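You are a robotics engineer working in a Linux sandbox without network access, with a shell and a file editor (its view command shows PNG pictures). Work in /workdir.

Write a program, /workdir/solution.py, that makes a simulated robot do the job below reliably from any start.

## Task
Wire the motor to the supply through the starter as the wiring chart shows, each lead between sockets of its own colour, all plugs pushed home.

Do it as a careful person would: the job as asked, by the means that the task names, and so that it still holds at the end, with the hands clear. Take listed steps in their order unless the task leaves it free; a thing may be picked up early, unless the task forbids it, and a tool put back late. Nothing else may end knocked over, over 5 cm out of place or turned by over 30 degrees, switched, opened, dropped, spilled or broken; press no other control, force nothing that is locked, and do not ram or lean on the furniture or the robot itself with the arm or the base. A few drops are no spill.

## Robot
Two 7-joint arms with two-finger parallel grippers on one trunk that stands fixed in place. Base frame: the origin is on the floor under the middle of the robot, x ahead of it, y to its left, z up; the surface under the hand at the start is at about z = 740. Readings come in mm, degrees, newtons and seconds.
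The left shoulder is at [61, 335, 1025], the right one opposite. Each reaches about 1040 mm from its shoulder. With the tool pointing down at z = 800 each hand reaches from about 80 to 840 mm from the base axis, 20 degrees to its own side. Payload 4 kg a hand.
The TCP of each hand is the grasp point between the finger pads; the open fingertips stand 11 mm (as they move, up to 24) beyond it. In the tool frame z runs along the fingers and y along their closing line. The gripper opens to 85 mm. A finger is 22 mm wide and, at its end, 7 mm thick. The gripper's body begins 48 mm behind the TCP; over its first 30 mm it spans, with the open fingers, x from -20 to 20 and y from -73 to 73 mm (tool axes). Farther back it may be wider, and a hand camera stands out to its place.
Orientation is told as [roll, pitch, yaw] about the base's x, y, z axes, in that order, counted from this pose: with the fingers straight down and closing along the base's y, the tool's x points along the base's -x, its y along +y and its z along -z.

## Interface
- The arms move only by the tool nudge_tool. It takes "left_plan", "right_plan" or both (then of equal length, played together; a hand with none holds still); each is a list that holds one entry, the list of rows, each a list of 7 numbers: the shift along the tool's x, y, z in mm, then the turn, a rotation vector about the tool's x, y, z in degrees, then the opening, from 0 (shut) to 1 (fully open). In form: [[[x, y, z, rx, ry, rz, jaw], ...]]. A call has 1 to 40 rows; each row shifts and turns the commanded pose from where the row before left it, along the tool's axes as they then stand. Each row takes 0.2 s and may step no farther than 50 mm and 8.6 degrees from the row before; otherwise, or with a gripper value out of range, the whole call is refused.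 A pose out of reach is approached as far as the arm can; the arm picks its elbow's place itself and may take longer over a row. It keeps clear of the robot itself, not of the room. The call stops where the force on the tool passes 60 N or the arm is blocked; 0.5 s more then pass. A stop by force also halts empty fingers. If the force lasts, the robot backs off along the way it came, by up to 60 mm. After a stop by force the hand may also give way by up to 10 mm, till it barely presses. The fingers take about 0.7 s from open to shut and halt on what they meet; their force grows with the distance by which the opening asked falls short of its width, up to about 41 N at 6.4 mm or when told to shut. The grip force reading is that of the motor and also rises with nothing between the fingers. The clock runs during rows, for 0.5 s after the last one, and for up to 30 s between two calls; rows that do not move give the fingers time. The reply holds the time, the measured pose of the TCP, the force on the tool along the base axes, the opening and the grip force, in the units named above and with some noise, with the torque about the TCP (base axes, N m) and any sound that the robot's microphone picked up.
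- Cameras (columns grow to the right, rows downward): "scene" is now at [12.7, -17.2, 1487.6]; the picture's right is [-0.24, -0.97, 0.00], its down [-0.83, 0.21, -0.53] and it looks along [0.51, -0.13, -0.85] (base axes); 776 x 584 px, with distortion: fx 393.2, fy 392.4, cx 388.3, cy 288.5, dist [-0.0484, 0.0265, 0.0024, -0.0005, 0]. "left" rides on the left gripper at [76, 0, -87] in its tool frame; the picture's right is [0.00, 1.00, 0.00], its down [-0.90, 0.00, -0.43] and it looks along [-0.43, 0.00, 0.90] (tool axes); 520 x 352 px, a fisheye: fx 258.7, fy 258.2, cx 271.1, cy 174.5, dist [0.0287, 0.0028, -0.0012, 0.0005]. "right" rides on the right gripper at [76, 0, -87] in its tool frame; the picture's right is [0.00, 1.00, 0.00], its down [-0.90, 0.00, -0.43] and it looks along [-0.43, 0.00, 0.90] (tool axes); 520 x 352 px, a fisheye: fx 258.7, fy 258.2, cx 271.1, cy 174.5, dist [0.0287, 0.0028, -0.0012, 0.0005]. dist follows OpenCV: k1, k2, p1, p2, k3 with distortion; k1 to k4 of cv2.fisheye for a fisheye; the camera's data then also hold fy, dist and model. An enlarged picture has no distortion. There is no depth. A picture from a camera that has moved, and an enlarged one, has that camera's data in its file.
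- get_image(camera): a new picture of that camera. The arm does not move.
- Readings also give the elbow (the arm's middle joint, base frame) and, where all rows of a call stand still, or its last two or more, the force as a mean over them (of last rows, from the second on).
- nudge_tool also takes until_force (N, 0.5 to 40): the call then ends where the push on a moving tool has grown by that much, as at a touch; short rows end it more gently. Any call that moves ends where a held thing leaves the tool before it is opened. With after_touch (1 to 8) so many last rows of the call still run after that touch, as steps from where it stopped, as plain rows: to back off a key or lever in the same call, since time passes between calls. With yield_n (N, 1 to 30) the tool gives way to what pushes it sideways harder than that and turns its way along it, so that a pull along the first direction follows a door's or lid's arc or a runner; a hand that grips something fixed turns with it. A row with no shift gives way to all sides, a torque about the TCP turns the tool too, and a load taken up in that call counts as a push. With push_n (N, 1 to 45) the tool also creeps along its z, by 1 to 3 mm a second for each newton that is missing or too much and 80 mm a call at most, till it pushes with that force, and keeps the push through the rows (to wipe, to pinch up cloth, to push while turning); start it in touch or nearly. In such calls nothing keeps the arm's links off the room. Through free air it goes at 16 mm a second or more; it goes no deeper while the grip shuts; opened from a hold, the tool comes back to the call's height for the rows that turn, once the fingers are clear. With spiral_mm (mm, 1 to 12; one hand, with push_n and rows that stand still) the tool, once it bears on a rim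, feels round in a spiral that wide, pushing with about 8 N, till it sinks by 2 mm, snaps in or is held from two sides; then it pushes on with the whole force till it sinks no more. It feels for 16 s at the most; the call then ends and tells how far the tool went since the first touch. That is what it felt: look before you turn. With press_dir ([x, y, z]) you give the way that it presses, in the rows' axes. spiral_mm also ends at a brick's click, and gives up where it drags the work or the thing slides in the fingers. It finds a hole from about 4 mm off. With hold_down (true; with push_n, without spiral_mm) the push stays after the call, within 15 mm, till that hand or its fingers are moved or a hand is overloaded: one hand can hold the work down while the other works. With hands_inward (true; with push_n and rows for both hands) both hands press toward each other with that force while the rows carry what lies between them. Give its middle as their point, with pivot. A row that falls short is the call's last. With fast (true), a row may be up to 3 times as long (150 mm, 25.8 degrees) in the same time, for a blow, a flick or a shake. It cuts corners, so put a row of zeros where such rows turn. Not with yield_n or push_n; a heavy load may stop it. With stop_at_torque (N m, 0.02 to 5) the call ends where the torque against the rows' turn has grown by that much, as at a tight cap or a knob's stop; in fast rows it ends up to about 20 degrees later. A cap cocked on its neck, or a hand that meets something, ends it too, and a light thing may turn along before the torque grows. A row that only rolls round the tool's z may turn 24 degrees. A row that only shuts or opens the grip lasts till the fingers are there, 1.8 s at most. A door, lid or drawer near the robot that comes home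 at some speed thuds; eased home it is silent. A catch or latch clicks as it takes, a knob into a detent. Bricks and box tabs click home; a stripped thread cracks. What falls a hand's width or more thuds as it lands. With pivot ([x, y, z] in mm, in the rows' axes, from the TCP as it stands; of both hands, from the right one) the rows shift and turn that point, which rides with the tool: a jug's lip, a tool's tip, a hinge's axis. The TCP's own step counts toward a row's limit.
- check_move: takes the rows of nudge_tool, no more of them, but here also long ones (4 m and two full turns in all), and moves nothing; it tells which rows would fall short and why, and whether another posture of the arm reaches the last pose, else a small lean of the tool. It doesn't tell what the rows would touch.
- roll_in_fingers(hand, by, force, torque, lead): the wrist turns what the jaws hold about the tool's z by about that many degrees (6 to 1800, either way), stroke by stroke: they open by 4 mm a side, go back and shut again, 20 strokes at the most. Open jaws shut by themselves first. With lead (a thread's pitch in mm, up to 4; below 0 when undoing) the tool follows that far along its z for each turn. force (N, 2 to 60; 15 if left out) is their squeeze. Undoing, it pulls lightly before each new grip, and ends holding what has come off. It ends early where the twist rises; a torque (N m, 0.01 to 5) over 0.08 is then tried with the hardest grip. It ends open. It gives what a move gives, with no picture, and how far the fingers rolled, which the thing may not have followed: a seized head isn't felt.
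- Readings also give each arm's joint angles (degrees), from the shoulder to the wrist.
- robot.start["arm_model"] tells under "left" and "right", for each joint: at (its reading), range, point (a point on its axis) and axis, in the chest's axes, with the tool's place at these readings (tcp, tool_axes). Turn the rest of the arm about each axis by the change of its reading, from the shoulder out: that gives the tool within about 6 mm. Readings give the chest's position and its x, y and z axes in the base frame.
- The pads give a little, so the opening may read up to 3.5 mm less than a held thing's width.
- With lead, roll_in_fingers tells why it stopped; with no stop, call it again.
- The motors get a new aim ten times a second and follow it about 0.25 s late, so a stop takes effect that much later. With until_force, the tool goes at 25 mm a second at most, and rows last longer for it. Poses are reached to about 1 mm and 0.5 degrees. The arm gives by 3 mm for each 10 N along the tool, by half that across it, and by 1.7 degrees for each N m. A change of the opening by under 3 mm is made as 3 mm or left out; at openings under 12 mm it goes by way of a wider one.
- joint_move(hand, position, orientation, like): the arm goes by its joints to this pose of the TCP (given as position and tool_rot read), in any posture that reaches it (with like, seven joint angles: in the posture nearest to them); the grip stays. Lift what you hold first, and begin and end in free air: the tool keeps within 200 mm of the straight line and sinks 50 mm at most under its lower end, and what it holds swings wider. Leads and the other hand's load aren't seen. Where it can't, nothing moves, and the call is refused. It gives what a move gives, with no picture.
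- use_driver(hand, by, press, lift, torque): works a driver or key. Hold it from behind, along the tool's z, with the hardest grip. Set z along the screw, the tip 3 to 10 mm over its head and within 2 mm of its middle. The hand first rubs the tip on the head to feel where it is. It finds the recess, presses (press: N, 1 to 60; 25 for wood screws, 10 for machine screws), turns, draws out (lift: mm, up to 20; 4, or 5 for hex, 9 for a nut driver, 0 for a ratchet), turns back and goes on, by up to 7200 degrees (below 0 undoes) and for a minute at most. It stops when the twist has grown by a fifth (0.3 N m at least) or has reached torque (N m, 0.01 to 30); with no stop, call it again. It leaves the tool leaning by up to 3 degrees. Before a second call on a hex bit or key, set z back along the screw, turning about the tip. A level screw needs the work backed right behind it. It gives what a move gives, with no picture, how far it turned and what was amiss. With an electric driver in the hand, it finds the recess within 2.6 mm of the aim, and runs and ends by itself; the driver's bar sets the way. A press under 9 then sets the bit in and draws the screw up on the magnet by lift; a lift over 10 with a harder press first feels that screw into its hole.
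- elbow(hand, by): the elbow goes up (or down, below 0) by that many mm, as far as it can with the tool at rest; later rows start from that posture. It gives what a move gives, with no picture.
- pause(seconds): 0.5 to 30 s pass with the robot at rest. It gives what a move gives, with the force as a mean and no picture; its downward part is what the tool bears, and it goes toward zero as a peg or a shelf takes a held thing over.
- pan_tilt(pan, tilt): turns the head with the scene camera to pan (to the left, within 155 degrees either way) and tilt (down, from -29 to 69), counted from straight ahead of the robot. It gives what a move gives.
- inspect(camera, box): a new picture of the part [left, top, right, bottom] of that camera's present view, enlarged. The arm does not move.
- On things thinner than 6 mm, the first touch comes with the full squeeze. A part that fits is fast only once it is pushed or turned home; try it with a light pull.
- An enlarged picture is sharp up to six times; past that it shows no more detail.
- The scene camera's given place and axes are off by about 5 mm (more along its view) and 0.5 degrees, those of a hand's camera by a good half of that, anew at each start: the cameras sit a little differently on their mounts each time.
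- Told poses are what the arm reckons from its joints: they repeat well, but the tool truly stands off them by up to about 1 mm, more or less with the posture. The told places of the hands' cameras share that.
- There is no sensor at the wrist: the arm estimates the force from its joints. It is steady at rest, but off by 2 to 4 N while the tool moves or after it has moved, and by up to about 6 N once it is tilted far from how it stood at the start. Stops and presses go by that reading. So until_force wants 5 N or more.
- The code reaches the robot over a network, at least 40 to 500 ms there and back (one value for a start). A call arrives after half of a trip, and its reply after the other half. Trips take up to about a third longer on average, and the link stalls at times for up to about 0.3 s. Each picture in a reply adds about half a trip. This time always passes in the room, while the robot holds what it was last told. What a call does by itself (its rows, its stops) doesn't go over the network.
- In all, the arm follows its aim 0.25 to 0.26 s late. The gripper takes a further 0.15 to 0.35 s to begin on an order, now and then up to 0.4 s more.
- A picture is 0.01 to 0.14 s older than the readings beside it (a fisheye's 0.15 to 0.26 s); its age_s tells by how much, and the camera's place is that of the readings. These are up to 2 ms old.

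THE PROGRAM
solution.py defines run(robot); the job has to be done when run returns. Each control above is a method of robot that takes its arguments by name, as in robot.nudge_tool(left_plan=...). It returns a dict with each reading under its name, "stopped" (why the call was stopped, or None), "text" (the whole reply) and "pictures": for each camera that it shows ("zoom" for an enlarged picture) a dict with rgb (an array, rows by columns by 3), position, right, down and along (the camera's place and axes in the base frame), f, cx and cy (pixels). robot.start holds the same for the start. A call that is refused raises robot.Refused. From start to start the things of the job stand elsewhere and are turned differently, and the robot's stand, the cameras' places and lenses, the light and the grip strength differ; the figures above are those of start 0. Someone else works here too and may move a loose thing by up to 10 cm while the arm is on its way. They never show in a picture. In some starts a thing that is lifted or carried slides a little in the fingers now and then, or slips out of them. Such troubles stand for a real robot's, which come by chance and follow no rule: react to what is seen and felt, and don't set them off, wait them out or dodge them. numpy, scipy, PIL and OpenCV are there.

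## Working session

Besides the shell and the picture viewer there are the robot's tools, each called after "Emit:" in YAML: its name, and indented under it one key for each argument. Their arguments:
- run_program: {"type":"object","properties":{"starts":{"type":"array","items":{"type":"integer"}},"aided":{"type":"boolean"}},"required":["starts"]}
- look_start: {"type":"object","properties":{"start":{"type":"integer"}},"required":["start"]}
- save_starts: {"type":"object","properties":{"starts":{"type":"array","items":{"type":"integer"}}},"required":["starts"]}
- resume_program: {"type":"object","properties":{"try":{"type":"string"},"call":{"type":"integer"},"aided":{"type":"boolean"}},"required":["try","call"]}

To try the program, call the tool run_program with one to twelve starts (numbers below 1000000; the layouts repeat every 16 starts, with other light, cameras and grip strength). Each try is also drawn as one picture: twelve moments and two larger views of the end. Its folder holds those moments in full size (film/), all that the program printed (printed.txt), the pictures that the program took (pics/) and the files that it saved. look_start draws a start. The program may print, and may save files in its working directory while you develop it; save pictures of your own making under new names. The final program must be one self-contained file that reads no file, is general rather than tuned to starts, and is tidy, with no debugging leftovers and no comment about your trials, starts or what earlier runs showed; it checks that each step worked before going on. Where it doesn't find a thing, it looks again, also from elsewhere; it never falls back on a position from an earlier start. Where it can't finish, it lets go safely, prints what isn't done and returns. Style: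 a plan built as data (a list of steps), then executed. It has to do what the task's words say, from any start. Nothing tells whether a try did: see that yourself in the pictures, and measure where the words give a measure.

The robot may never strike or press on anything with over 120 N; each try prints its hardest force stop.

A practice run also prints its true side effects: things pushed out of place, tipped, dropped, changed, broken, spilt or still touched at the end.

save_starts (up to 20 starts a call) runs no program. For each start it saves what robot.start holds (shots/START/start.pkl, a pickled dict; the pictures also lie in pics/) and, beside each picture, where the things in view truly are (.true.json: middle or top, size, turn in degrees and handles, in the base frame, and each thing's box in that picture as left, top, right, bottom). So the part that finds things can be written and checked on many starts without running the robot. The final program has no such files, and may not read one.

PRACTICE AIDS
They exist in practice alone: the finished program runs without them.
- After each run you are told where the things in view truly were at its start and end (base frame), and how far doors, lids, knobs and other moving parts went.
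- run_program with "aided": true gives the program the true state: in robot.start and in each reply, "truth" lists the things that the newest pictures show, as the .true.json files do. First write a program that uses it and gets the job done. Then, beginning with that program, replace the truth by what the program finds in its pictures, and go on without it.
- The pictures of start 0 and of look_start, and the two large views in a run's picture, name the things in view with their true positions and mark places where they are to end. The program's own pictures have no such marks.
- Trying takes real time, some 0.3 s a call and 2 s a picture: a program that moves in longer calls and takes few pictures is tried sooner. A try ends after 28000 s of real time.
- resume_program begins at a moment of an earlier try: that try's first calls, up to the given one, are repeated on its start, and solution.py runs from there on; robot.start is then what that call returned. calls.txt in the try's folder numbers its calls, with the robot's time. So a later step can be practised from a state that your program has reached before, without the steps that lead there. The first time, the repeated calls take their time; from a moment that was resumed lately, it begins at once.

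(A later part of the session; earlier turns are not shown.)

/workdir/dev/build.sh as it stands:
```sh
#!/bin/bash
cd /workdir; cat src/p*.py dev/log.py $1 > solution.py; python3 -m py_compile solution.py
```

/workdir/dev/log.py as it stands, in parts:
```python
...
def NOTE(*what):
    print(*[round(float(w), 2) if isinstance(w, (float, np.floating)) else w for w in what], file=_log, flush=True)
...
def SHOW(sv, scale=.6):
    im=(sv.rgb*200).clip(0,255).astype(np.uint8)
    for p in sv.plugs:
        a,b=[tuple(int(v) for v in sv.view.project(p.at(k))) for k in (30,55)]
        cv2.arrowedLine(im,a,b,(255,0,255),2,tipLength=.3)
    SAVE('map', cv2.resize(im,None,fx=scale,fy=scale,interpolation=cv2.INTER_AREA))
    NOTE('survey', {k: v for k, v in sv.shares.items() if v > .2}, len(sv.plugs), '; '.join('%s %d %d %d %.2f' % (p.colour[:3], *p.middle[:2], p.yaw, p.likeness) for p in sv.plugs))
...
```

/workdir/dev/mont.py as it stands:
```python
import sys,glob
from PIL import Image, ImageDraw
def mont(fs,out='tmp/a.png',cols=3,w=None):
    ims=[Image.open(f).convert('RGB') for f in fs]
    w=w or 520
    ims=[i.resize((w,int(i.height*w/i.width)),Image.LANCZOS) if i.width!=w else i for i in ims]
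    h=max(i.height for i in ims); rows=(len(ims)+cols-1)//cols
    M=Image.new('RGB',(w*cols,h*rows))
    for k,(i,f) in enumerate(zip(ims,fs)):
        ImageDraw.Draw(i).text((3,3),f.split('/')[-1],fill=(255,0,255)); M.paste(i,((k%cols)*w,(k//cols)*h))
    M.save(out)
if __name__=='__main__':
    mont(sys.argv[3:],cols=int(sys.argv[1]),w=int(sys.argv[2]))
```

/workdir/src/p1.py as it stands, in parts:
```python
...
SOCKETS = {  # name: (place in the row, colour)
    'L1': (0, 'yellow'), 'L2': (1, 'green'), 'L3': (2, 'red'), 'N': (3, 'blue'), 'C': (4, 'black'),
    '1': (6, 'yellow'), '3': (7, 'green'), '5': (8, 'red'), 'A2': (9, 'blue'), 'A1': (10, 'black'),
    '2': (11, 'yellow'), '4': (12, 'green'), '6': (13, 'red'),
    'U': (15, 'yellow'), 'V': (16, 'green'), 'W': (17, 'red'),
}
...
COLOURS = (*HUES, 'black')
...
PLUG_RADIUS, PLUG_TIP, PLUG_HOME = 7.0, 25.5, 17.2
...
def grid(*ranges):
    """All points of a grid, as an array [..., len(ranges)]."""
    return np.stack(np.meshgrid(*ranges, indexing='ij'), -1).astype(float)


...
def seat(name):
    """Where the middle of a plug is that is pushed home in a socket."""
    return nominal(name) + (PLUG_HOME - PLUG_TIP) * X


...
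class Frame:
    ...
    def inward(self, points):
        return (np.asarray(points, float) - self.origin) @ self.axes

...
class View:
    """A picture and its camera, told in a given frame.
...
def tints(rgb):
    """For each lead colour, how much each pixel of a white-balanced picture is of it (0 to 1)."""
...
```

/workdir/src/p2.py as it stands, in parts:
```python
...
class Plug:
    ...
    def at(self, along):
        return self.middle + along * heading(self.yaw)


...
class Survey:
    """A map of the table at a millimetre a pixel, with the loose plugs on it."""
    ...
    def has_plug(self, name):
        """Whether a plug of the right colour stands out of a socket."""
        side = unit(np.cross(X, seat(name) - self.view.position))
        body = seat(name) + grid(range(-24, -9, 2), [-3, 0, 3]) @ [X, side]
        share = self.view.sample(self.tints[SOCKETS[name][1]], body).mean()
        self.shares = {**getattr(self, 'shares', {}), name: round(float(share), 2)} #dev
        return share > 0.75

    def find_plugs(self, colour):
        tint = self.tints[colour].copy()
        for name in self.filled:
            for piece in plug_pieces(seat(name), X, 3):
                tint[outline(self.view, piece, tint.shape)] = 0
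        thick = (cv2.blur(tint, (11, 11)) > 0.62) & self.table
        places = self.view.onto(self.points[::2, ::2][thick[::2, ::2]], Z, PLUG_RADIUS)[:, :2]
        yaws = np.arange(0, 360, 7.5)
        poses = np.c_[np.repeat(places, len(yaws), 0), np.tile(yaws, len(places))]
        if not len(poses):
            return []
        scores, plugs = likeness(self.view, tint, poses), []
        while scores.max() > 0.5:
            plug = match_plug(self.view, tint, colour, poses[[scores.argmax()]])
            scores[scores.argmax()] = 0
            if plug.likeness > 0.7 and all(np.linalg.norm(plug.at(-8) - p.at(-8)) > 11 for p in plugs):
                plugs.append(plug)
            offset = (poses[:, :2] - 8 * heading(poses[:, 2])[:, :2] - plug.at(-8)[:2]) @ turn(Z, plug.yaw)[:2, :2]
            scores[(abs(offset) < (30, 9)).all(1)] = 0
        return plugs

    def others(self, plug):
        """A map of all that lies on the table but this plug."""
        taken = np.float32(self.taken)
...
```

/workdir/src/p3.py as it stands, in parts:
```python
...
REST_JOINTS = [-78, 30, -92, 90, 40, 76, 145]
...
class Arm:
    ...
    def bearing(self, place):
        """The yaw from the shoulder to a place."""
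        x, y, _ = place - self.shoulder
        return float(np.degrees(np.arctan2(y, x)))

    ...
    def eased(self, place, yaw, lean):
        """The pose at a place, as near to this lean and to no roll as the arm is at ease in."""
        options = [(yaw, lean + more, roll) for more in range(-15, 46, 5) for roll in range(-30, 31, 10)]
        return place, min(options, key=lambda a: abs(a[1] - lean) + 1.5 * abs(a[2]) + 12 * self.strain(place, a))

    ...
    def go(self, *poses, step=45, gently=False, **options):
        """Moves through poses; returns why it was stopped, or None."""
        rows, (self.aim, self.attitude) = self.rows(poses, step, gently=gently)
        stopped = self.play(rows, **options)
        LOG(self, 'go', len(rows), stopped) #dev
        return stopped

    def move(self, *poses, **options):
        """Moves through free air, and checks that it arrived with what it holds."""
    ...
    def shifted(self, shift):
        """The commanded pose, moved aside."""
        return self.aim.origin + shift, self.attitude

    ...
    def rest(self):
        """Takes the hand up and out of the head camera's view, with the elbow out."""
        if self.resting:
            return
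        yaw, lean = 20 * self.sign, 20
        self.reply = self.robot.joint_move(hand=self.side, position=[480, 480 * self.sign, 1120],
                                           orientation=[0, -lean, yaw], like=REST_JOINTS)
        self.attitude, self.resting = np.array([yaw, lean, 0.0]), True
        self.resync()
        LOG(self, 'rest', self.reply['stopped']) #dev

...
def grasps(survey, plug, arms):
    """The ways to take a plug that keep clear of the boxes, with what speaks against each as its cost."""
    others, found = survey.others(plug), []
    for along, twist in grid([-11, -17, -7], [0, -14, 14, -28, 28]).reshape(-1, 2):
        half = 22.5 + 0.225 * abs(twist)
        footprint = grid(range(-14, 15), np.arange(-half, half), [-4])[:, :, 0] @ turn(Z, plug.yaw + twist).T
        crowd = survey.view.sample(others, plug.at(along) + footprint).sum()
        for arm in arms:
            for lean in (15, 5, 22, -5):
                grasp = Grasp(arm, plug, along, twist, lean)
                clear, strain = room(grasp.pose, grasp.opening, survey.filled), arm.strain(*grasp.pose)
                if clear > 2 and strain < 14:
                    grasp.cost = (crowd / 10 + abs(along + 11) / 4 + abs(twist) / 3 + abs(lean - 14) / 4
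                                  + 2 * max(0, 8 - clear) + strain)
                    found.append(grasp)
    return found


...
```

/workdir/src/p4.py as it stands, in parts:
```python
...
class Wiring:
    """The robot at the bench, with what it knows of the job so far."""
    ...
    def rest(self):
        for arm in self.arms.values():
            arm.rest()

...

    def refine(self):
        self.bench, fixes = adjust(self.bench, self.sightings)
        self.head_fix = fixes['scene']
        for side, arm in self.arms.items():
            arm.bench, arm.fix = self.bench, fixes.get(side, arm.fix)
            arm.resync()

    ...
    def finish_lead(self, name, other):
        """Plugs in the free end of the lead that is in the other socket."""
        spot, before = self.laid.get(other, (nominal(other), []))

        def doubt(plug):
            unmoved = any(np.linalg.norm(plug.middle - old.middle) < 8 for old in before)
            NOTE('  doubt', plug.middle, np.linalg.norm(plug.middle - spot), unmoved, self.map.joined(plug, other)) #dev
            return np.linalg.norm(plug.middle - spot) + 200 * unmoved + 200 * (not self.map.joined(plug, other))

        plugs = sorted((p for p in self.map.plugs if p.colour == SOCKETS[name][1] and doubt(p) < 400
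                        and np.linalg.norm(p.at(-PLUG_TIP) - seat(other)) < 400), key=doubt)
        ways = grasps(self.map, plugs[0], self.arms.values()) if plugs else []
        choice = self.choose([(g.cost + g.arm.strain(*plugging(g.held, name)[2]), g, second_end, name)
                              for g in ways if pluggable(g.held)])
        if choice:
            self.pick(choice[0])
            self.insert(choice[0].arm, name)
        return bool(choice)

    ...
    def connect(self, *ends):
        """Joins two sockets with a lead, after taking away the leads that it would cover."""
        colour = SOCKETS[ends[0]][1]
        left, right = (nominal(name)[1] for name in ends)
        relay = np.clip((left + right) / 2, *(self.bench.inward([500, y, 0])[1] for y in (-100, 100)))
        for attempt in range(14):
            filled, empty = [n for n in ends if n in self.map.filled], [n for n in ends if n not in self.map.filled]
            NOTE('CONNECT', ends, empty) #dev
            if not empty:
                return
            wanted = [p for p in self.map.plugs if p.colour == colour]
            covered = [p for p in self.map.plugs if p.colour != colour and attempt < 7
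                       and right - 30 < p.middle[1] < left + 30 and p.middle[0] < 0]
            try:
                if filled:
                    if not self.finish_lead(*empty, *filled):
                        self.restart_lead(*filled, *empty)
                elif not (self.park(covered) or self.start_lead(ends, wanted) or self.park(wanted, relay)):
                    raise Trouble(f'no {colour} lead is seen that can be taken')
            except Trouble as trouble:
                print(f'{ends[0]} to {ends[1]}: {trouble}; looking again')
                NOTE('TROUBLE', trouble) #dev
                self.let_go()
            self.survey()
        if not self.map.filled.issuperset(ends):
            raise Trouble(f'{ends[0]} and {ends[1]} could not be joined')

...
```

View /workdir/start0/pics/000_scene.png

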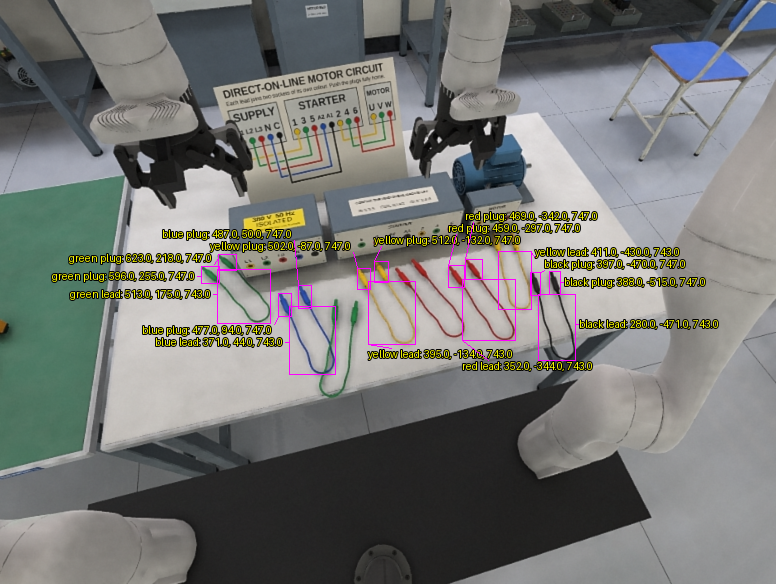

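```bash
cd /workdir && cp -r src tmp/src_run025 && python3 - <<'E'
import re
def sub(f,a,b):
    s=open(f).read(); assert s.count(a)==1,(f,a,s.count(a)); open(f,'w').write(s.replace(a,b))
sub('src/p2.py',"return share > 0.75","return share > 0.55")
sub('src/p2.py','''    def find_plugs(self, colour):
        tint = self.tints[colour].copy()
''','''    def find_plugs(self, colour):
        """The loose plugs of a colour; cables side by side can pass for one, so doubtful extras are left out."""
        tint = self.tints[colour].copy()
''')
sub('src/p2.py','''            scores[(abs(offset) < (30, 9)).all(1)] = 0
        return plugs
''','''            scores[(abs(offset) < (30, 9)).all(1)] = 0
        plugs.sort(key=lambda p: -p.likeness)
        due = sum(SOCKETS[name][1] == colour for name in SOCKETS.keys() - self.filled)
        return plugs[:due] + [plug for plug in plugs[due:] if plug.likeness > 0.85]
''')
sub('src/p3.py','''                                  + 2 * max(0, 8 - clear) + strain)''','''                                  + 2 * max(0, 8 - clear) + strain + 150 * max(0, 0.85 - plug.likeness))''')
sub('src/p3.py','''        yaw, lean = 20 * self.sign, 20
        self.reply = self.robot.joint_move(hand=self.side, position=[480, 480 * self.sign, 1120],
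                                           orientation=[0, -lean, yaw], like=REST_JOINTS)
        self.attitude''','''        place, yaw, lean = [480, 480 * self.sign, 1120], 20 * self.sign, 20
        try:
            self.reply = self.robot.joint_move(
                hand=self.side, position=place, orientation=[0, -lean, yaw], like=REST_JOINTS)
        except self.robot.Refused:
            self.go(self.shifted(80 * Z), (self.bench.inward(place), (yaw, lean, 0)))
        self.attitude''')
E
cat > dev/e_restart.py <<'E'
_fl = Wiring.finish_lead; _done = set()
def _f(self, name, other):
    if other not in _done:
        _done.add(other); NOTE('FORCED RESTART', other); return False
    return _fl(self, name, other)
Wiring.finish_lead = _f
E
dev/build.sh dev/e_restart.py
```

```text
(no output)
```

Emit:
run_program:
  starts: [46,33]

```text
start 46: the program ran to its end; ended at 1627 s after 1011 calls; force stops 0; side effects: none; picture: runs/026_start46/film.png
truly, at the start (base frame, mm): yellow lead middle [564.0, -144.0, 744.0]; yellow plug middle [676.0, -104.0, 747.0], turned -80.0 degrees; yellow plug middle [680.0, -149.0, 747.0], turned -80.0 degrees; green lead middle [538.0, 206.0, 743.0]; green plug middle [648.0, 246.0, 747.0], turned -81.0 degrees; green plug middle [655.0, 200.0, 747.0], turned -81.0 degrees; red lead middle [571.0, -296.0, 743.0]; red plug middle [689.0, -273.0, 747.0], turned -88.0 degrees; red plug middle [683.0, -319.0, 747.0], turned -89.0 degrees; blue lead middle [512.0, 74.0, 743.0]; blue plug middle [621.0, 112.0, 747.0], turned -83.0 degrees; blue plug middle [629.0, 67.0, 747.0], turned -82.0 degrees; black lead middle [551.0, -523.0, 743.0]; black plug middle [665.0, -500.0, 747.0], turned -90.0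 degrees; black plug middle [666.0, -546.0, 747.0], turned -90.0 degrees; yellow lead middle [497.0, -327.0, 745.0]
truly, at the end (base frame, mm): yellow lead middle [645.0, 41.0, 772.0]; yellow plug middle [706.0, -64.0, 785.0], turned 90.0 degrees; yellow plug middle [707.0, 152.0, 785.0], turned -89.0 degrees; green lead middle [611.0, 4.0, 781.0]; green plug middle [706.0, -100.0, 785.0], turned 90.0 degrees; green plug middle [706.0, 116.0, 785.0], turned -90.0 degrees; red lead middle [629.0, -29.0, 770.0]; red plug middle [706.0, -136.0, 785.0], turned -91.0 degrees; red plug middle [706.0, 80.0, 785.0], turned -90.0 degrees; blue lead middle [612.0, -67.0, 769.0]; blue plug middle [706.0, -172.0, 785.0], turned 90.0 degrees; blue plug middle [706.0, 44.0, 785.0], turned -90.0 degrees; black lead middle [612.0, -103.0, 776.0]; black plug middle [706.0, -208.0, 785.0], turned 90.0 degrees; black plug middle [706.0, 8.0, 785.0], turned -90.0 degrees; yellow lead middle [599.0, -317.0, 764.0]
2 to U: the plug slipped out of the fingers; looking again
2 to U: the plug slipped out of the fingers; looking again
L1 to 1: something is in the way of the fingers; looking again
L1 to 1: something is in the way of the fingers; looking again
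L1 to 1: the yellow plug has slid in the fingers; looking again
All eight leads are plugged in and home.

start 33: the program ran to its end; ended at 1425 s after 980 calls; force stops 0; side effects: none; picture: runs/026_start33/film.png
truly, at the start (base frame, mm): yellow lead middle [449.0, -92.0, 743.0]; yellow plug middle [550.0, -33.0, 747.0], turned -71.0 degrees; yellow plug middle [565.0, -76.0, 747.0], turned -71.0 degrees; green lead middle [414.0, 229.0, 743.0]; green plug middle [530.0, 244.0, 747.0], turned -94.0 degrees; green plug middle [527.0, 198.0, 747.0], turned -94.0 degrees; red lead middle [487.0, -272.0, 743.0]; red plug middle [596.0, -233.0, 747.0], turned -81.0 degrees; red plug middle [603.0, -278.0, 747.0], turned -81.0 degrees; blue lead middle [442.0, 111.0, 743.0]; blue plug middle [556.0, 134.0, 747.0], turned -90.0 degrees; blue plug middle [556.0, 88.0, 747.0], turned -90.0 degrees; black lead middle [389.0, -447.0, 743.0]; black plug middle [499.0, -407.0, 747.0], turned -81.0 degrees; black plug middle [506.0, -452.0, 747.0], turned -81.0 degrees; yellow lead middle [473.0, -374.0, 743.0]
truly, at the end (base frame, mm): yellow lead middle [561.0, 98.0, 770.0]; yellow plug middle [656.0, -14.0, 785.0], turned -90.0 degrees; yellow plug middle [656.0, 202.0, 785.0], turned 90.0 degrees; green lead middle [558.0, 56.0, 777.0]; green plug middle [656.0, 166.0, 785.0], turned -90.0 degrees; green plug middle [656.0, -50.0, 785.0], turned -90.0 degrees; red lead middle [551.0, -344.0, 772.0]; red plug middle [656.0, -410.0, 785.0], turned 89.0 degrees; red plug middle [656.0, -266.0, 785.0], turned -90.0 degrees; blue lead middle [560.0, -12.0, 766.0]; blue plug middle [656.0, 94.0, 785.0], turned -90.0 degrees; blue plug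 middle [655.0, -122.0, 785.0], turned -90.0 degrees; black lead middle [561.0, -53.0, 777.0]; black plug middle [655.0, -158.0, 785.0], turned 89.0 degrees; black plug middle [656.0, 58.0, 785.0], turned -90.0 degrees; yellow lead middle [555.0, -258.0, 761.0]
All eight leads are plugged in and home.
```

```bash
cd /workdir && python3 dev/ins.py runs/026_start* | cut -c1-220; grep -nE -B9 -A3 '^TROUBLE the plug slipped' runs/026_start46/log.txt | cut -c1-250
```

```text
== runs/026_start33
r red a-11 t0 l15:
l red a-11 t0 l15:
r yel a-11 t0 l15: |U#4 f(0.7,-0.8) T11.1 snap(-14.7) P18.2 GU:-0.9 pop |U#7 f(3.1,-0.8) T11.3 snap(-16.4) P19. GU:-0.9
r yel a-17 t0 l15: |2#10 f(-0.1,-0.5) T11.3 snap(-10.2) P16.6 G2:0.4
r gre a-11 t0 l15: |V#13 f(-0.5,-0.2) T10.3 snap(-16.3) P19.1 GV:-1.3 pop |V#16 f(1.2,1.2) T10.4 snap(-14.) P17.7 GV:-1.1
r gre a-17 t0 l15: |4#19 f(-0.9,-0.5) T11.4 snap(-7.3) P17.4 G4:-0.2
r bla a-11 t0 l15:
r red a-7 t0 l15: |6#23 f(-0.1,3.7) T9.4 snap(-20.1) P19.9 G6:-0.6 pop |6#26 f(-0.1,2.7) T10.7 snap(-15.9) P17.4 G6:-1.1
r red a-11 t0 l15: |W#29 f(-0.9,-0.6) T10.5 snap(-15.2) P18.2 GW:-1.3
l gre a-11 t0 l15:
r blu a-11 t0 l15:
l yel a-11 t0 l15: |1#34 f(-1.,-0.8) T10.3 snap(-17.3) P18. G1:-0.5 pop |1#37 f(1.2,-0.9) T7.2 S12.5 snap(-24.7) P18.6 G1:-0.4
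l yel a-11 t0 l15: |L1#40 f(0.5,-1.1) T10.9 snap(-14.5) P17.9 GL1:0.3
l red a-7 t0 l15: |L3#43 f(-0.7,3.1) T11. snap(-12.9) P18.7 GL3:-0.4 pop |L3#46 f(0.1,-0.9) T11.4 snap(-15.6) P18. GL3:-0.8
r red a-11 t0 l15: |5#49 f(-0.8,-0.6) T10.3 snap(-19.7) P17.5 G5:-0.8
r blu a-11 t0 l15: |N#52 f(-1.3,-0.5) T6.5 S12.8 snap(-16.4) P18. GN:-0.2 pop |N#55 f(3.5,-1.2) T7.4 S12.4 snap(-19.2) P18.4 GN:-0.9
r blu a-11 t0 l15: |A2#58 f(-0.4,-0.1) T11.1 snap(-12.1) P17.3 GA2:0.3
l gre a-11 t0 l15: |3#61 f(-2.,3.3) T10.2 snap(-14.5) P17.5 G3:0.4 pop |3#64 f(-0.8,-0.5) T11. snap(-12.5) P17.7 G3:-1.
l gre a-7 t0 l15: |L2#67 f(-1.3,0.6) T10.4 snap(-16.8) P17.6 GL2:-0.5
r bla a-17 t0 l15: |C#70 f(0.3,-0.4) T10.9 snap(-10.6) P18.6 GC:-1.1 pop |C#73 f(-0.1,-0.) T10.9 snap(-11.8) P17.5 GC:-0.3
r bla a-11 t0 l15: |A1#76 f(2.6,0.2) T10.7 snap(-10.6) P16.1 GA1:-0. GL1:1.2 GL2:-0.5 GL3:-0.3 GN:-0.5 GC:0.1 G1:-0.2 G3:-1.3 G5:-0.4 GA2:0. GA1:0.1 G2:0.7 G4:-0.2 G6:-0.8 GU:-0.6 GV:-0.9 GW:-1.1
== runs/026_start46
r red a-11 t0 l15:
r red a-11 t0 l15: !!the plug slipped out of the fingers
r red a-7 t0 l15: !!the plug slipped out of the fingers
r red a-17 t0 l15:
r yel a-11 t0 l15: |2#6 f(1.1,-0.8) T10. snap(-13.1) P18.2 G2:-0.3 pop |2#9 f(0.6,-1.9) T11.4 snap(-17.7) P17.9 G2:-0.3
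r yel a-11 t0 l15: |U#12 f(-0.9,-0.1) T10.9 snap(-15.) P17. GU:-0.3
r gre a-7 t0 l15: |4#15 f(-2.3,-5.9) T11.5 snap(-16.8) P19.7 G4:-0.9 pop |4#18 f(-0.7,-1.8) T10.7 snap(-11.6) P18.4 G4:-0.9
r gre a-11 t0 l15: |V#21 f(-0.6,0.5) T11.9 snap(-12.4) P18.1 GV:-1.2
r red a-11 t0 l15: |6#24 f(-0.4,-0.7) T11.4 snap(-16.) P18.6 G6:-1. pop |6#27 f(3.5,-0.6) T11.8 snap(-10.3) P18.4 G6:-0.7
r red a-7 t0 l15: |W#30 f(0.4,-11.3) T10.3 snap(-23.1) P20.3 GW:-1.
l blu a-11 t0 l15:
r yel a-7 t-14 l22: !!mething is in the way of the fingers
r yel a-7 t-28 l15: !!mething is in the way of the fingers
r yel a-7 t-28 l22: |1#36 f(-4.3,7.3) !! yellow plug has slid in the fingers
r yel a-11 t0 l15: |1#38 f(-1.,-0.3) T10.2 snap(-20.7) P17.8 G1:-0.5 pop |1#41 f(0.2,-0.5) T9.5 snap(-17.5) P17.5 G1:-0.2
l yel a-11 t0 l15: |L1#44 f(-0.4,-1.) T10.3 snap(-24.2) P18.6 GL1:-0.4
r red a-11 t0 l15: |5#47 f(-0.5,0.) T10.6 snap(-10.1) P17. G5:0. pop |5#50 f(-0.3,-0.2) T11. snap(-15.3) P18.6 G5:-1.1
l red a-11 t0 l15: |L3#53 f(-0.5,0.3) T10.8 snap(-14.8) P17.3 GL3:-0.
l blu a-11 t0 l15: |N#56 f(-1.5,-0.) T8.9 snap(-19.2) P16.5 GN:-0.1 pop |N#59 f(-0.1,0.4) T8.9 snap(-19.2) P17.8 GN:-0.3
r blu a-11 t0 l15: |A2#62 f(-0.9,-1.6) T11.6 snap(-11.8) P18.3 GA2:-0.8
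l gre a-17 t0 l15: |L2#65 f(-2.7,0.) T10.9 snap(-15.2) P17.2 GL2:-0.1 pop |L2#68 f(0.3,0.5) T11.4 snap(-20.5) P18.9 GL2:-1.1
r gre a-11 t0 l15: |3#71 f(-1.5,0.2) T9.5 snap(-18.7) P17.9 G3:-0.9
r bla a-11 t0 l15: |C#74 f(-0.2,0.3) T11. snap(-8.9) P17.1 GC:-1. pop |C#77 f(1.1,-1.) T11. snap(-11.9) P19.4 GC:-1.6
r bla a-11 t0 l15: |A1#80 f(0.,-0.1) T10. snap(-19.4) P18.3 GA1:-1. GL1:-0.4 GL2:-0.7 GL3:-0.3 GN:-0.5 GC:-1.4 G1:0.2 G3:-0.9 G5:-0.8 GA2:-0.6 GA1:-1. G2:0.2 G4:-0.6 G6:-0.5 GU:0.1 GV:-1.3 GW:-1.1
40-  check right 13 every row is in reach
41-chosen 31.75 [array([  30., -753.,    0.]), -8.481916835090926, np.float64(-1.0)]
42-pick right red [-106.6 -405.9    7. ] -27.37 -11.0 0.0 15 0.25
43-  t99.4 r go 10 [-121.6 -397.4  114.5] [-27.4  15.    0. ] rot [ 0.   0.2 -0. ] e [-0.9  1.2 -0.6] F [ 0.  -0.9  1.4] w 24.4 0.1 j [-16  48 -53  95  61  58  92]
44-  seen [ 1.3 -0.7  0. ] -0.32 1.0
45-  t101.7 r go 1 [-119.2 -398.9   80.8] [-27.7  15.    0. ] rot [-0.1  0.   0.2] e [0.1 0.3 0.7] F [1.  0.2 1.6] w 24.4 0.0 j [-16  51 -51  97  65  55  88]
46-  t104.9 r go 12 [-119.9 -398.3   25.8] [-27.7  15.    0. ] rot [-0.   0.1  0.2] e [-0.6  0.9  0.7] F [ 0.6 -0.3  2.8] w 24.4 0.1 j [-13  56 -46  99  71  50  83]
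47-  t106.2 r grip [-119.9 -399.5   26.2] [-27.7  15.    0. ] rot [0.  0.1 0.2] e [-0.6 -0.3  1.1] F [ 0.9 -0.4  2.5] w 13.7 27.0 j [-13  56 -46  99  71  50  83]
48-  t107.5 r go 3 [-119.8 -399.2   76.3] [-27.7  15.    0. ] rot [-0.   0.1  0.2] e [-0.5 -0.   1.2] F [-0.5 -0.4 -0.3] w 7.2 1.9 j [-16  52 -51  97  66  55  88]
49:TROUBLE the plug slipped out of the fingers
50-  t108.8 r grip [-119.8 -399.1   75.1] [-27.7  15.    0. ] rot [-0.  -0.1 -0. ] e [-0.   0.1 -1.2] F [0.1 0.  0.3] w 26.0 0.1 j [-15  52 -51  97  66  55  88]
51-  t110.5 r go 4 [-119.7 -399.5  169.1] [-27.7  15.    0. ] rot [ 0.1 -0.3 -0.1] e [ 0.1 -0.3 -0.9] F [ 0.3 -0.9  0.3] w 26.0 0.0 j [-18  44 -57  92  56  63  97]
52-  t114.2 r rest [-232.7 -632.3  379.7] [-20.  20.   0.] rot [0. 0. 0.] e [0. 0. 0.] F [-0.5  1.3  0.6] w 26.0 0.0 j [-81  28 -95  91  40  75 145]
--
56-  check right 13 every row is in reach
57-chosen 32.62 [array([  30., -753.,    0.]), -16.963833670181852, np.float64(-1.0)]
58-pick right red [-104.  -405.9    7. ] -26.75 -7.0 0.0 15 1.25
59-  t120.0 r go 10 [-114.1 -401.5  114.7] [-26.8  15.    0. ] rot [-0.3  0.   0.1] e [ 0.5 -0.9 -0.4] F [ 0.5 -0.4  2.1] w 26.0 0.0 j [-17  49 -54  94  62  59  93]
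60-  seen [ 1. -0.  0.] -0.29 1.0
61-  t122.3 r go 1 [-113.9 -400.    79.9] [-27.  15.   0.] rot [ 0.2  0.  -0.1] e [-0.4  0.5 -0.2] F [-0.8 -0.2  3. ] w 26.0 0.0 j [-16  52 -51  96  65  55  90]
62-  t125.4 r go 12 [-113.6 -400.    25.7] [-27.  15.   0.] rot [ 0.2  0.  -0.2] e [-0.1  0.5  0.6] F [-0.9 -0.5  2.8] w 26.0 0.4 j [-14  56 -47  98  72  50  84]
63-  t127.0 r grip [-113.6 -400.1   26.1] [-27.  15.   0.] rot [ 0.2  0.  -0.2] e [-0.1  0.4  1. ] F [-0.9 -0.5  4.4] w 13.7 26.6 j [-14  56 -47  98  72  50  84]
64-  t128.3 r go 3 stopped in row 3 (right hand): the held thing left the tool; the commanded pose is now the measured one [-113.5 -400.7   76.1] [-27.  15.   0.] rot [0. 0. 0.] e [0. 0. 0.] F [-0.2  0.6 -0.8] w 0.0 21.4 j [-16  52 -51  96  66  54  8
65:TROUBLE the plug slipped out of the fingers
66-  t129.9 r grip [-113.7 -400.5   75.7] [-27.  15.   0.] rot [0. 0. 0.] e [-0.2  0.2 -0.4] F [-0.3  0.6 -0.9] w 26.0 0.1 j [-16  52 -51  96  66  54  89]
67-  t131.6 r go 4 [-114.1 -400.9  170.2] [-27.  15.   0.] rot [ 0.2  0.  -0.2] e [-0.6 -0.2  0.2] F [-0.5 -0.1 -0.8] w 26.0 0.0 j [-18  44 -57  91  56  64  99]
68-  t135.3 r rest [-232.8 -632.5  380.2] [-20.  20.   0.] rot [0. 0. 0.] e [0. 0. 0.] F [ 1.4 -0.2 -0.4] w 26.0 0.0 j [-82  28 -96  91  40  75 145]
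```

View /workdir/runs/026_start46/film.png

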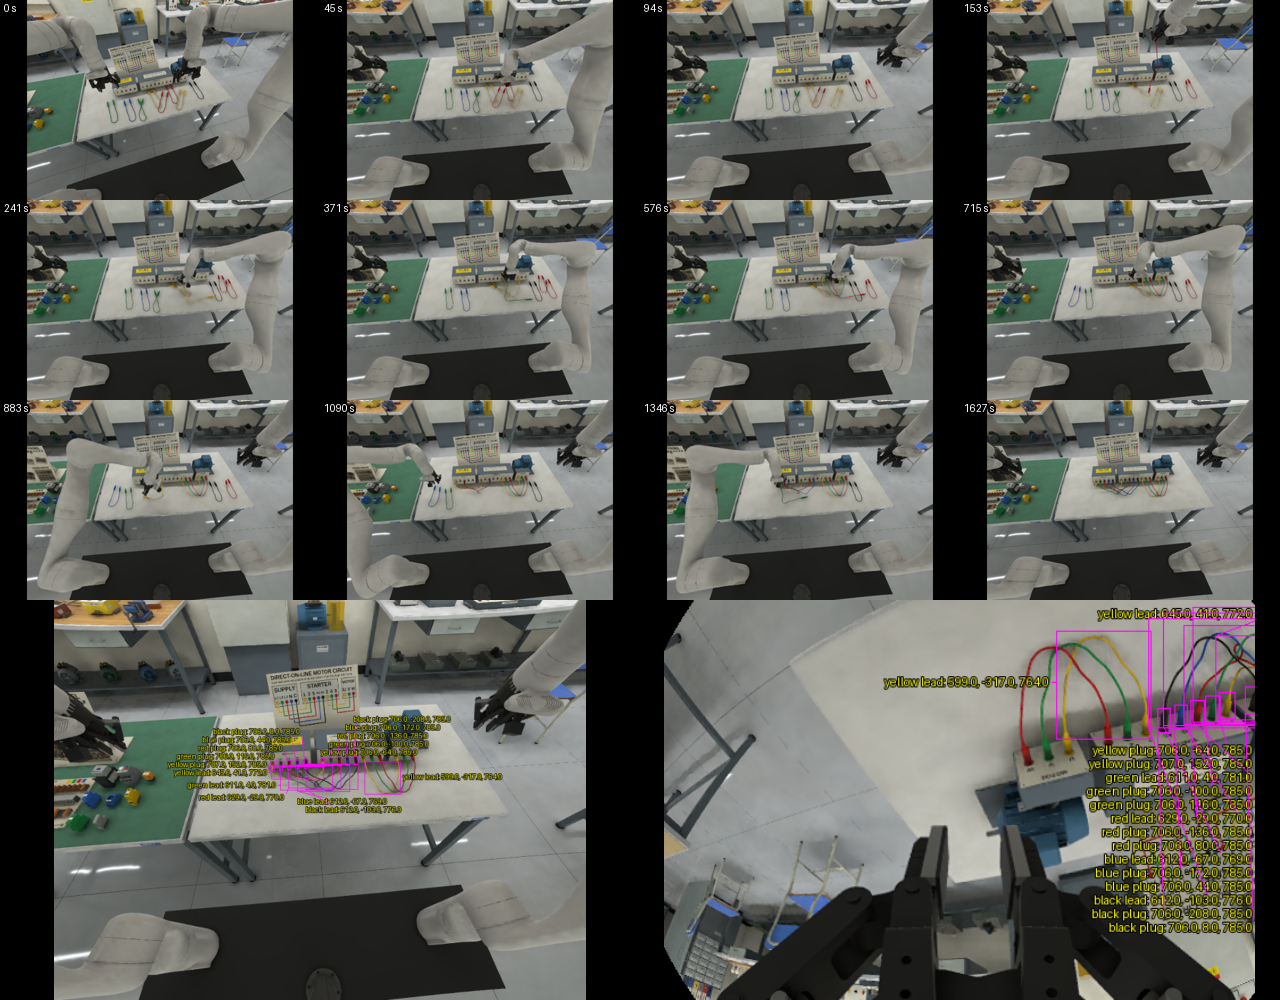

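```bash
cd /workdir && python3 - <<'E'
import glob,re,ast,collections
exec(open('src/p1.py').read())
short=0;tot=0
for f in sorted(glob.glob('runs/02[456]_start*/log.txt')):
    for l in open(f):
        if l.startswith('survey'):
            d=ast.literal_eval(re.search(r'\{.*?\}',l).group(0)); filled={k for k,v in d.items() if v>.55}
            cnt=collections.Counter(re.findall(r'(red|yel|gre|blu|bla) ',l)); tot+=1
            for c in COLOURS:
                due=sum(SOCKETS[n][1]==c for n in SOCKETS.keys()-filled)
                if cnt[c[:3]]<due: print(f,c,cnt[c[:3]],due); short+=1
print(short,tot)
E
python3 - <<'E'
def sub(f,a,b):
    s=open(f).read(); assert s.count(a)==1,(f,a,s.count(a)); open(f,'w').write(s.replace(a,b))
sub('/workdir/src/p2.py','''        due = sum(SOCKETS[name][1] == colour for name in SOCKETS.keys() - self.filled)
        return plugs[:due] + [plug for plug in plugs[due:] if plug.likeness > 0.85]
''','''        return [plug for rank, plug in enumerate(plugs) if rank < self.due(colour) or plug.likeness > 0.85]

    def due(self, colour):
        """How many plugs of a colour the empty sockets call for."""
        return sum(SOCKETS[name][1] == colour for name in SOCKETS.keys() - self.filled)

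    def loose(self, colour):
        return [plug for plug in self.plugs if plug.colour == colour]
''')
sub('/workdir/src/p4.py','''    def refine(self):
''','''    def search(self, colour):
        """Looks from above, with the hands' cameras, for the plugs of a colour that the survey lacks."""
        for side, y in (('left', 130), ('left', -170), ('right', -770), ('right', -470)):
            if len(self.map.loose(colour)) >= self.map.due(colour):
                break
            arm, place = self.arms[side], np.array([-130, y, 340])
            arm.move(arm.eased(place, arm.bearing(place) / 2, 0))
            picture = arm.picture(grid([-320, 110], [y - 210, y, y + 210], [0]))
            arm.rest()
            SHOW(Survey([View(picture, self.bench, arm.fix)])) #dev
            self.map.plugs += [plug for plug in Survey([View(picture, self.bench, arm.fix)]).loose(colour)
                               if plug.likeness > 0.8
                               and all(np.linalg.norm(plug.middle - p.middle) > 11 for p in self.map.plugs)]

    def refine(self):
''')
sub('/workdir/src/p4.py','''        plugs = sorted((p for p in self.map.plugs if p.colour == SOCKETS[name][1] and doubt(p) < 400
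                        and np.linalg.norm(p.at(-PLUG_TIP) - seat(other)) < 400), key=doubt)
''','''        plugs = sorted((p for p in self.map.loose(SOCKETS[name][1])
                        if doubt(p) < 400 and np.linalg.norm(p.at(-PLUG_TIP) - seat(other)) < 400), key=doubt)
''')
sub('/workdir/src/p4.py','''            wanted = [p for p in self.map.plugs if p.colour == colour]
            covered = [p for p in self.map.plugs if p.colour != colour and attempt < 7
                       and right - 30 < p.middle[1] < left + 30 and p.middle[0] < 0]
            try:
                if filled:
''','''            covered = [p for p in self.map.plugs if p.colour != colour and attempt < 7
                       and right - 30 < p.middle[1] < left + 30 and p.middle[0] < 0]
            try:
                self.search(colour)
                wanted = self.map.loose(colour)
                if filled:
''')
E
cat > dev/e_search.py <<'E'
_s = Wiring.search
def _search(self, colour):
    before = self.map.loose(colour)
    self.map.plugs = [p for p in self.map.plugs if p.colour != colour]
    _s(self, colour)
    NOTE('SEARCH', colour, 'head', len(before), 'hand', len(self.map.loose(colour)),
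         [(np.round(min((p.middle - q.middle for q in before), key=np.linalg.norm), 1).tolist(), round(p.likeness, 2)) for p in self.map.loose(colour)])
Wiring.search = _search
E
dev/build.sh dev/e_search.py
```

```text
0 437
```

Emit:
run_program:
  starts: [40,43]

```text
start 40: the program ran to its end; ended at 2139 s after 1210 calls; force stops 0; side effects: none; picture: runs/027_start40/film.png
truly, at the start (base frame, mm): yellow lead middle [495.0, -90.0, 743.0]; yellow plug middle [604.0, -46.0, 747.0], turned -79.0 degrees; yellow plug middle [612.0, -91.0, 747.0], turned -79.0 degrees; green lead middle [633.0, 245.0, 743.0]; green plug middle [733.0, 305.0, 747.0], turned -70.0 degrees; green plug middle [749.0, 262.0, 747.0], turned -70.0 degrees; red lead middle [512.0, -286.0, 744.0]; red plug middle [613.0, -229.0, 747.0], turned -70.0 degrees; red plug middle [629.0, -271.0, 747.0], turned -73.0 degrees; blue lead middle [560.0, 142.0, 745.0]; blue plug middle [679.0, 169.0, 747.0], turned -85.0 degrees; blue plug middle [670.0, 131.0, 747.0], turned -81.0 degrees; black lead middle [455.0, -487.0, 743.0]; black plug middle [560.0, -434.0, 747.0], turned -75.0 degrees; black plug middle [572.0, -479.0, 747.0], turned -75.0 degrees; yellow lead middle [473.0, -304.0, 743.0]
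truly, at the end (base frame, mm): yellow lead middle [606.0, -274.0, 772.0]; yellow plug middle [705.0, -338.0, 785.0], turned 90.0 degrees; yellow plug middle [706.0, -194.0, 785.0], turned -90.0 degrees; green lead middle [611.0, 62.0, 779.0]; green plug middle [706.0, -50.0, 785.0], turned -90.0 degrees; green plug middle [706.0, 166.0, 785.0], turned 90.0 degrees; red lead middle [602.0, -344.0, 772.0]; red plug middle [706.0, -410.0, 785.0], turned 90.0 degrees; red plug middle [706.0, -266.0, 785.0], turned -90.0 degrees; blue lead middle [613.0, -16.0, 772.0]; blue plug middle [705.0, -122.0, 785.0], turned -89.0 degrees; blue plug middle [706.0, 94.0, 785.0], turned -90.0 degrees; black lead middle [613.0, -47.0, 788.0]; black plug middle [706.0, 58.0, 785.0], turned -89.0 degrees; black plug middle [706.0, -158.0, 785.0], turned 90.0 degrees; yellow lead middle [629.0, 94.0, 773.0]
4 to V: something is in the way of the fingers; looking again
4 to V: the green plug has slid in the fingers; looking again
L3 to 5: no red lead is seen that can be taken; looking again
L3 to 5: no red lead is seen that can be taken; looking again
L3 to 5: no red lead is seen that can be taken; looking again
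L3 to 5: no red lead is seen that can be taken; looking again
L3 to 5: no red lead is seen that can be taken; looking again
L3 to 5: no red lead is seen that can be taken; looking again
L3 to 5: no red lead is seen that can be taken; looking again
L3 to 5: no red lead is seen that can be taken; looking again
L3 to 5: no red lead is seen that can be taken; looking again
L3 to 5: no red lead is seen that can be taken; looking again
L3 to 5: no red lead is seen that can be taken; looking again
L3 to 5: no red lead is seen that can be taken; looking again
L3 to 5: no red lead is seen that can be taken; looking again
L3 to 5: no red lead is seen that can be taken; looking again
Not done: connect L3 5: L3 and 5 could not be joined
Not done: check L3: no plug is seen in socket L3
Not done: check 5: no plug is seen in socket 5
No plug is home in: L3, 5

start 43: the program ran to its end; ended at 1885 s after 1178 calls; force stops 0; side effects: none; picture: runs/027_start43/film.png
truly, at the start (base frame, mm): yellow lead middle [523.0, 11.0, 743.0]; yellow plug middle [625.0, 65.0, 747.0], turned -74.0 degrees; yellow plug middle [640.0, 23.0, 747.0], turned -73.0 degrees; green lead middle [487.0, 316.0, 743.0]; green plug middle [579.0, 388.0, 747.0], turned -63.0 degrees; green plug middle [600.0, 347.0, 747.0], turned -63.0 degrees; red lead middle [466.0, -137.0, 743.0]; red plug middle [580.0, -111.0, 747.0], turned -88.0 degrees; red plug middle [581.0, -157.0, 747.0], turned -88.0 degrees; blue lead middle [384.0, 168.0, 743.0]; blue plug middle [481.0, 232.0, 747.0], turned -68.0 degrees; blue plug middle [499.0, 189.0, 747.0], turned -68.0 degrees; black lead middle [542.0, -405.0, 743.0]; black plug middle [656.0, -382.0, 747.0], turned -90.0 degrees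; black plug middle [657.0, -428.0, 747.0], turned -90.0 degrees; yellow lead middle [514.0, -278.0, 743.0]
truly, at the end (base frame, mm): yellow lead middle [563.0, 197.0, 769.0]; yellow plug middle [656.0, 86.0, 785.0], turned -90.0 degrees; yellow plug middle [657.0, 302.0, 785.0], turned 90.0 degrees; green lead middle [557.0, 158.0, 775.0]; green plug middle [657.0, 266.0, 785.0], turned -90.0 degrees; green plug middle [655.0, 50.0, 785.0], turned -90.0 degrees; red lead middle [550.0, -228.0, 765.0]; red plug middle [656.0, -166.0, 785.0], turned -90.0 degrees; red plug middle [655.0, -310.0, 785.0], turned -91.0 degrees; blue lead middle [562.0, 82.0, 770.0]; blue plug middle [656.0, -22.0, 785.0], turned 90.0 degrees; blue plug middle [656.0, 194.0, 785.0], turned -90.0 degrees; black lead middle [558.0, 49.0, 775.0]; black plug middle [656.0, 158.0, 785.0], turned -90.0 degrees; black plug middle [656.0, -58.0, 785.0], turned -90.0 degrees; yellow lead middle [556.0, -172.0, 771.0]
C to A1: the black plug is not where it was seen; looking again
C to A1: the black plug is not where it was seen; looking again
C to A1: the black plug is not where it was seen; looking again
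All eight leads are plugged in and home.
```

```bash
cd /workdir && grep -E '^SEARCH' runs/027_start40/log.txt | cut -c1-200 | head -30; grep -E '^SEARCH' runs/027_start43/log.txt | cut -c1-200 | tail -8; n=$(grep -n "^CONNECT ('L3', '5')" runs/027_start40/log.txt | sed -n 2p | cut -d: -f1); sed -n "$((n-2)),$((n+24))p" runs/027_start40/log.txt | cut -c1-260
```

```text
SEARCH yellow head 4 hand 4 [([0.8, 0.1, 0.0], 1.0), ([0.7, -0.0, 0.0], 1.0), ([3.2, -0.7, 0.0], 0.93), ([0.9, -0.2, 0.0], 1.0)]
SEARCH yellow head 4 hand 4 [([0.4, 0.0, 0.0], 1.0), ([0.6, 0.1, 0.0], 1.0), ([1.2, 3.2, 0.0], 0.85), ([-3.5, 1.9, 0.0], 0.94)]
SEARCH yellow head 4 hand 4 [([0.8, 0.1, 0.0], 1.0), ([0.7, 0.1, 0.0], 1.0), ([0.4, 2.5, 0.0], 0.87), ([-3.7, 1.7, 0.0], 0.96)]
SEARCH yellow head 3 hand 3 [([0.7, 2.4, 0.0], 0.87), ([1.1, -0.0, 0.0], 1.0), ([-3.8, 1.9, 0.0], 0.96)]
SEARCH green head 4 hand 4 [([0.4, -0.1, 0.0], 0.98), ([2.9, -1.8, 0.0], 0.93), ([-3.7, -2.0, 0.0], 0.9), ([0.4, 0.4, 0.0], 0.96)]
SEARCH green head 4 hand 4 [([0.8, -0.2, 0.0], 0.98), ([2.9, -2.1, 0.0], 0.94), ([-2.5, -1.6, 0.0], 0.92), ([1.5, 0.5, 0.0], 0.97)]
SEARCH green head 4 hand 4 [([0.6, -0.2, 0.0], 0.98), ([3.6, -2.3, 0.0], 0.93), ([-6.7, -3.1, 0.0], 0.89), ([0.6, 0.4, 0.0], 0.97)]
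SEARCH green head 4 hand 4 [([0.7, -0.2, 0.0], 0.98), ([-7.6, -3.4, 0.0], 0.88), ([0.4, 0.0, 0.0], 0.98), ([1.1, 0.4, 0.0], 0.99)]
SEARCH green head 3 hand 3 [([-0.2, 0.1, 0.0], 0.97), ([-8.0, -2.9, 0.0], 0.88), ([0.6, -0.6, 0.0], 0.99)]
SEARCH red head 4 hand 2 [([-1.1, 1.8, 0.0], 1.0), ([0.6, 0.6, 0.0], 1.0)]
SEARCH red head 4 hand 2 [([-0.7, 1.6, 0.0], 1.0), ([1.4, 0.5, 0.0], 1.0)]
SEARCH red head 3 hand 1 [([1.1, -0.0, 0.0], 1.0)]
SEARCH yellow head 2 hand 2 [([0.5, 0.3, 0.0], 1.0), ([1.0, 0.2, 0.0], 1.0)]
SEARCH yellow head 2 hand 2 [([1.1, 0.2, 0.0], 1.0), ([0.8, 0.3, 0.0], 1.0)]
SEARCH yellow head 1 hand 1 [([0.7, 0.4, 0.0], 1.0)]
SEARCH red head 2 hand 0 []
SEARCH red head 2 hand 0 []
SEARCH red head 2 hand 0 []
SEARCH red head 2 hand 0 []
SEARCH red head 2 hand 0 []
SEARCH red head 2 hand 0 []
SEARCH red head 2 hand 0 []
SEARCH red head 2 hand 0 []
SEARCH red head 2 hand 0 []
SEARCH red head 2 hand 0 []
SEARCH red head 2 hand 0 []
SEARCH red head 2 hand 0 []
SEARCH red head 2 hand 0 []
SEARCH red head 2 hand 0 []
SEARCH blue head 2 hand 2 [([1.0, 0.3, 0.0], 1.0), ([1.0, 0.3, 0.0], 1.0)]
SEARCH black head 1 hand 1 [([-142.3, 138.3, 0.0], 0.82)]
SEARCH black head 1 hand 1 [([-83.4, 169.7, 0.0], 0.82)]
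SEARCH black head 1 hand 1 [([-142.4, 96.9, 0.0], 0.87)]
SEARCH black head 1 hand 1 [([-101.4, 142.5, 0.0], 0.86)]
SEARCH black head 1 hand 1 [([-151.6, 89.5, 0.0], 0.88)]
SEARCH black head 1 hand 1 [([-102.6, 141.4, 0.0], 0.86)]
SEARCH black head 1 hand 1 [([-147.8, 92.1, 0.0], 0.85)]
SEARCH black head 1 hand 1 [([0.6, -0.1, 0.0], 0.97)]
saved 84 map
survey {'L1': 1.0, '1': 1.0, '2': 1.0, '4': 1.0, '6': 1.0, 'U': 1.0, 'V': 1.0, 'W': 1.0} 8 red -33 175 -34 1.00; red -23 213 5 1.00; gre 19 103 21 0.98; gre 33 59 20 0.97; blu -101 89 0 1.00; blu -70 132 -10 1.00; bla -82 -706 51 0.97; bla -40 -732 54 0.96
CONNECT ('L3', '5') ['L3', '5']
  t1188.9 l go 5 [-129.1  130.5  339. ] [-0.2  0.   0. ] rot [-0.1  0.3  0.2] e [ 0.9  0.5 -1. ] F [ 0.6  1.7 -1.5] w 23.9 0.1 j [-28  45 -73  58  44 101 153]
  t1193.4 l rest [-234.2  278.2  379.7] [20. 20.  0.] rot [0. 0. 0.] e [0. 0. 0.] F [ 0.3  0.4 -1.2] w 23.9 0.1 j [-82  28 -96  91  40  75 145]
saved 85 map
survey {'L1': 1.0} 6 red -31 175 -33 0.73; gre 19 103 21 0.98; gre 27 57 19 0.89; blu -100 89 0 1.00; blu -69 132 -10 1.00; bla 149 76 -7 0.75
  t1198.2 l go 11 [-128.9 -169.7  342.5] [-15.  10.   0.] rot [-0.2  0.1  0.3] e [1.1 0.3 2.5] F [-1.2  0.   0.2] w 23.9 0.1 j [  7  47 -68  51  50  94 141]
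  t1205.0 l rest [-234.6  278.4  380.4] [20. 20.  0.] rot [0. 0. 0.] e [0. 0. 0.] F [-0.4 -0.1 -0.7] w 23.9 0.0 j [-82  29 -96  91  40  75 145]
saved 86 map
survey {'L1': 1.0, '1': 1.0, '2': 1.0, '4': 1.0, '6': 1.0, 'U': 1.0, 'V': 1.0} 1 gre 18 55 23 0.78
  t1207.6 r go 4 [-130.9 -770.   339.1] [-12.   0.   0.] rot [ 0.1 -0.  -0.1] e [-0.9  0.  -0.9] F [-1.6  1.1  0.9] w 23.9 0.0 j [-44  51 -71  43  50 106 170]
  t1211.9 r rest [-234.2 -681.7  379.7] [-20.  20.   0.] rot [0. 0. 0.] e [0. 0. 0.] F [1.5 0.9 1.9] w 23.9 0.1 j [-82  28 -95  91  39  75 145]
saved 87 map
survey {'V': 1.0, 'W': 1.0} 2 bla -79 -707 50 1.00; bla -37 -733 52 0.99
  t1214.9 r go 6 [-130.9 -469.9  339.3] [3.6 0.  0. ] rot [-0.   0.5  0. ] e [-0.9  0.1 -0.7] F [-0.4  0.7  0.4] w 23.9 0.1 j [-21  45 -72  57  43 101 150]
  t1219.7 r rest [-234.4 -681.8  379.4] [-20.  20.   0.] rot [0. 0. 0.] e [0. 0. 0.] F [1.5 3.3 0.7] w 23.9 0.1 j [-81  29 -96  91  40  76 144]
saved 88 map
survey {'1': 1.0, '2': 1.0, '4': 1.0, '6': 1.0, 'U': 1.0, 'V': 1.0, 'W': 1.0} 0 
SEARCH red head 2 hand 0 []
TROUBLE no red lead is seen that can be taken
saved 89 map
survey {'L1': 1.0, '1': 1.0, '2': 1.0, '4': 1.0, '6': 1.0, 'U': 1.0, 'V': 1.0, 'W': 1.0} 8 red -33 175 -34 1.00; red -23 213 5 1.00; gre 33 59 20 0.97; gre 18 103 21 0.97; blu -101 89 0 1.00; blu -70 132 -10 1.00; bla -82 -706 50 0.98; bla -41 -733 54 0.96
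CONNECT ('L3', '5') ['L3', '5']
  t1224.2 l go 5 [-128.9  129.4  338.6] [-0.2  0.   0. ] rot [0.1 0.5 0.4] e [ 1.1 -0.6 -1.4] F [ 0.5 -1.  -2.3] w 23.9 0.0 j [-28  46 -72  58  44 102 152]
  t1228.8 l rest [-234.5  278.3  380.1] [20. 20.  0.] rot [0. 0. 0.] e [0. 0. 0.] F [-1.5  1.3  0.1] w 23.9 0.0 j [-81  28 -96  91  40  75 145]
saved 90 map
```

```bash
cd /workdir && python3 dev/mont.py 2 816 runs/027_start40/08[4-8]_map.jpg $(grep -B12 -m1 'SEARCH black head 1 hand 1 \[(\[-142.3' runs/027_start43/log.txt | grep 'saved' | tail -1 | awk '{printf "runs/027_start43/%03d_map.jpg", $2}')
```

```text
(no output)
```

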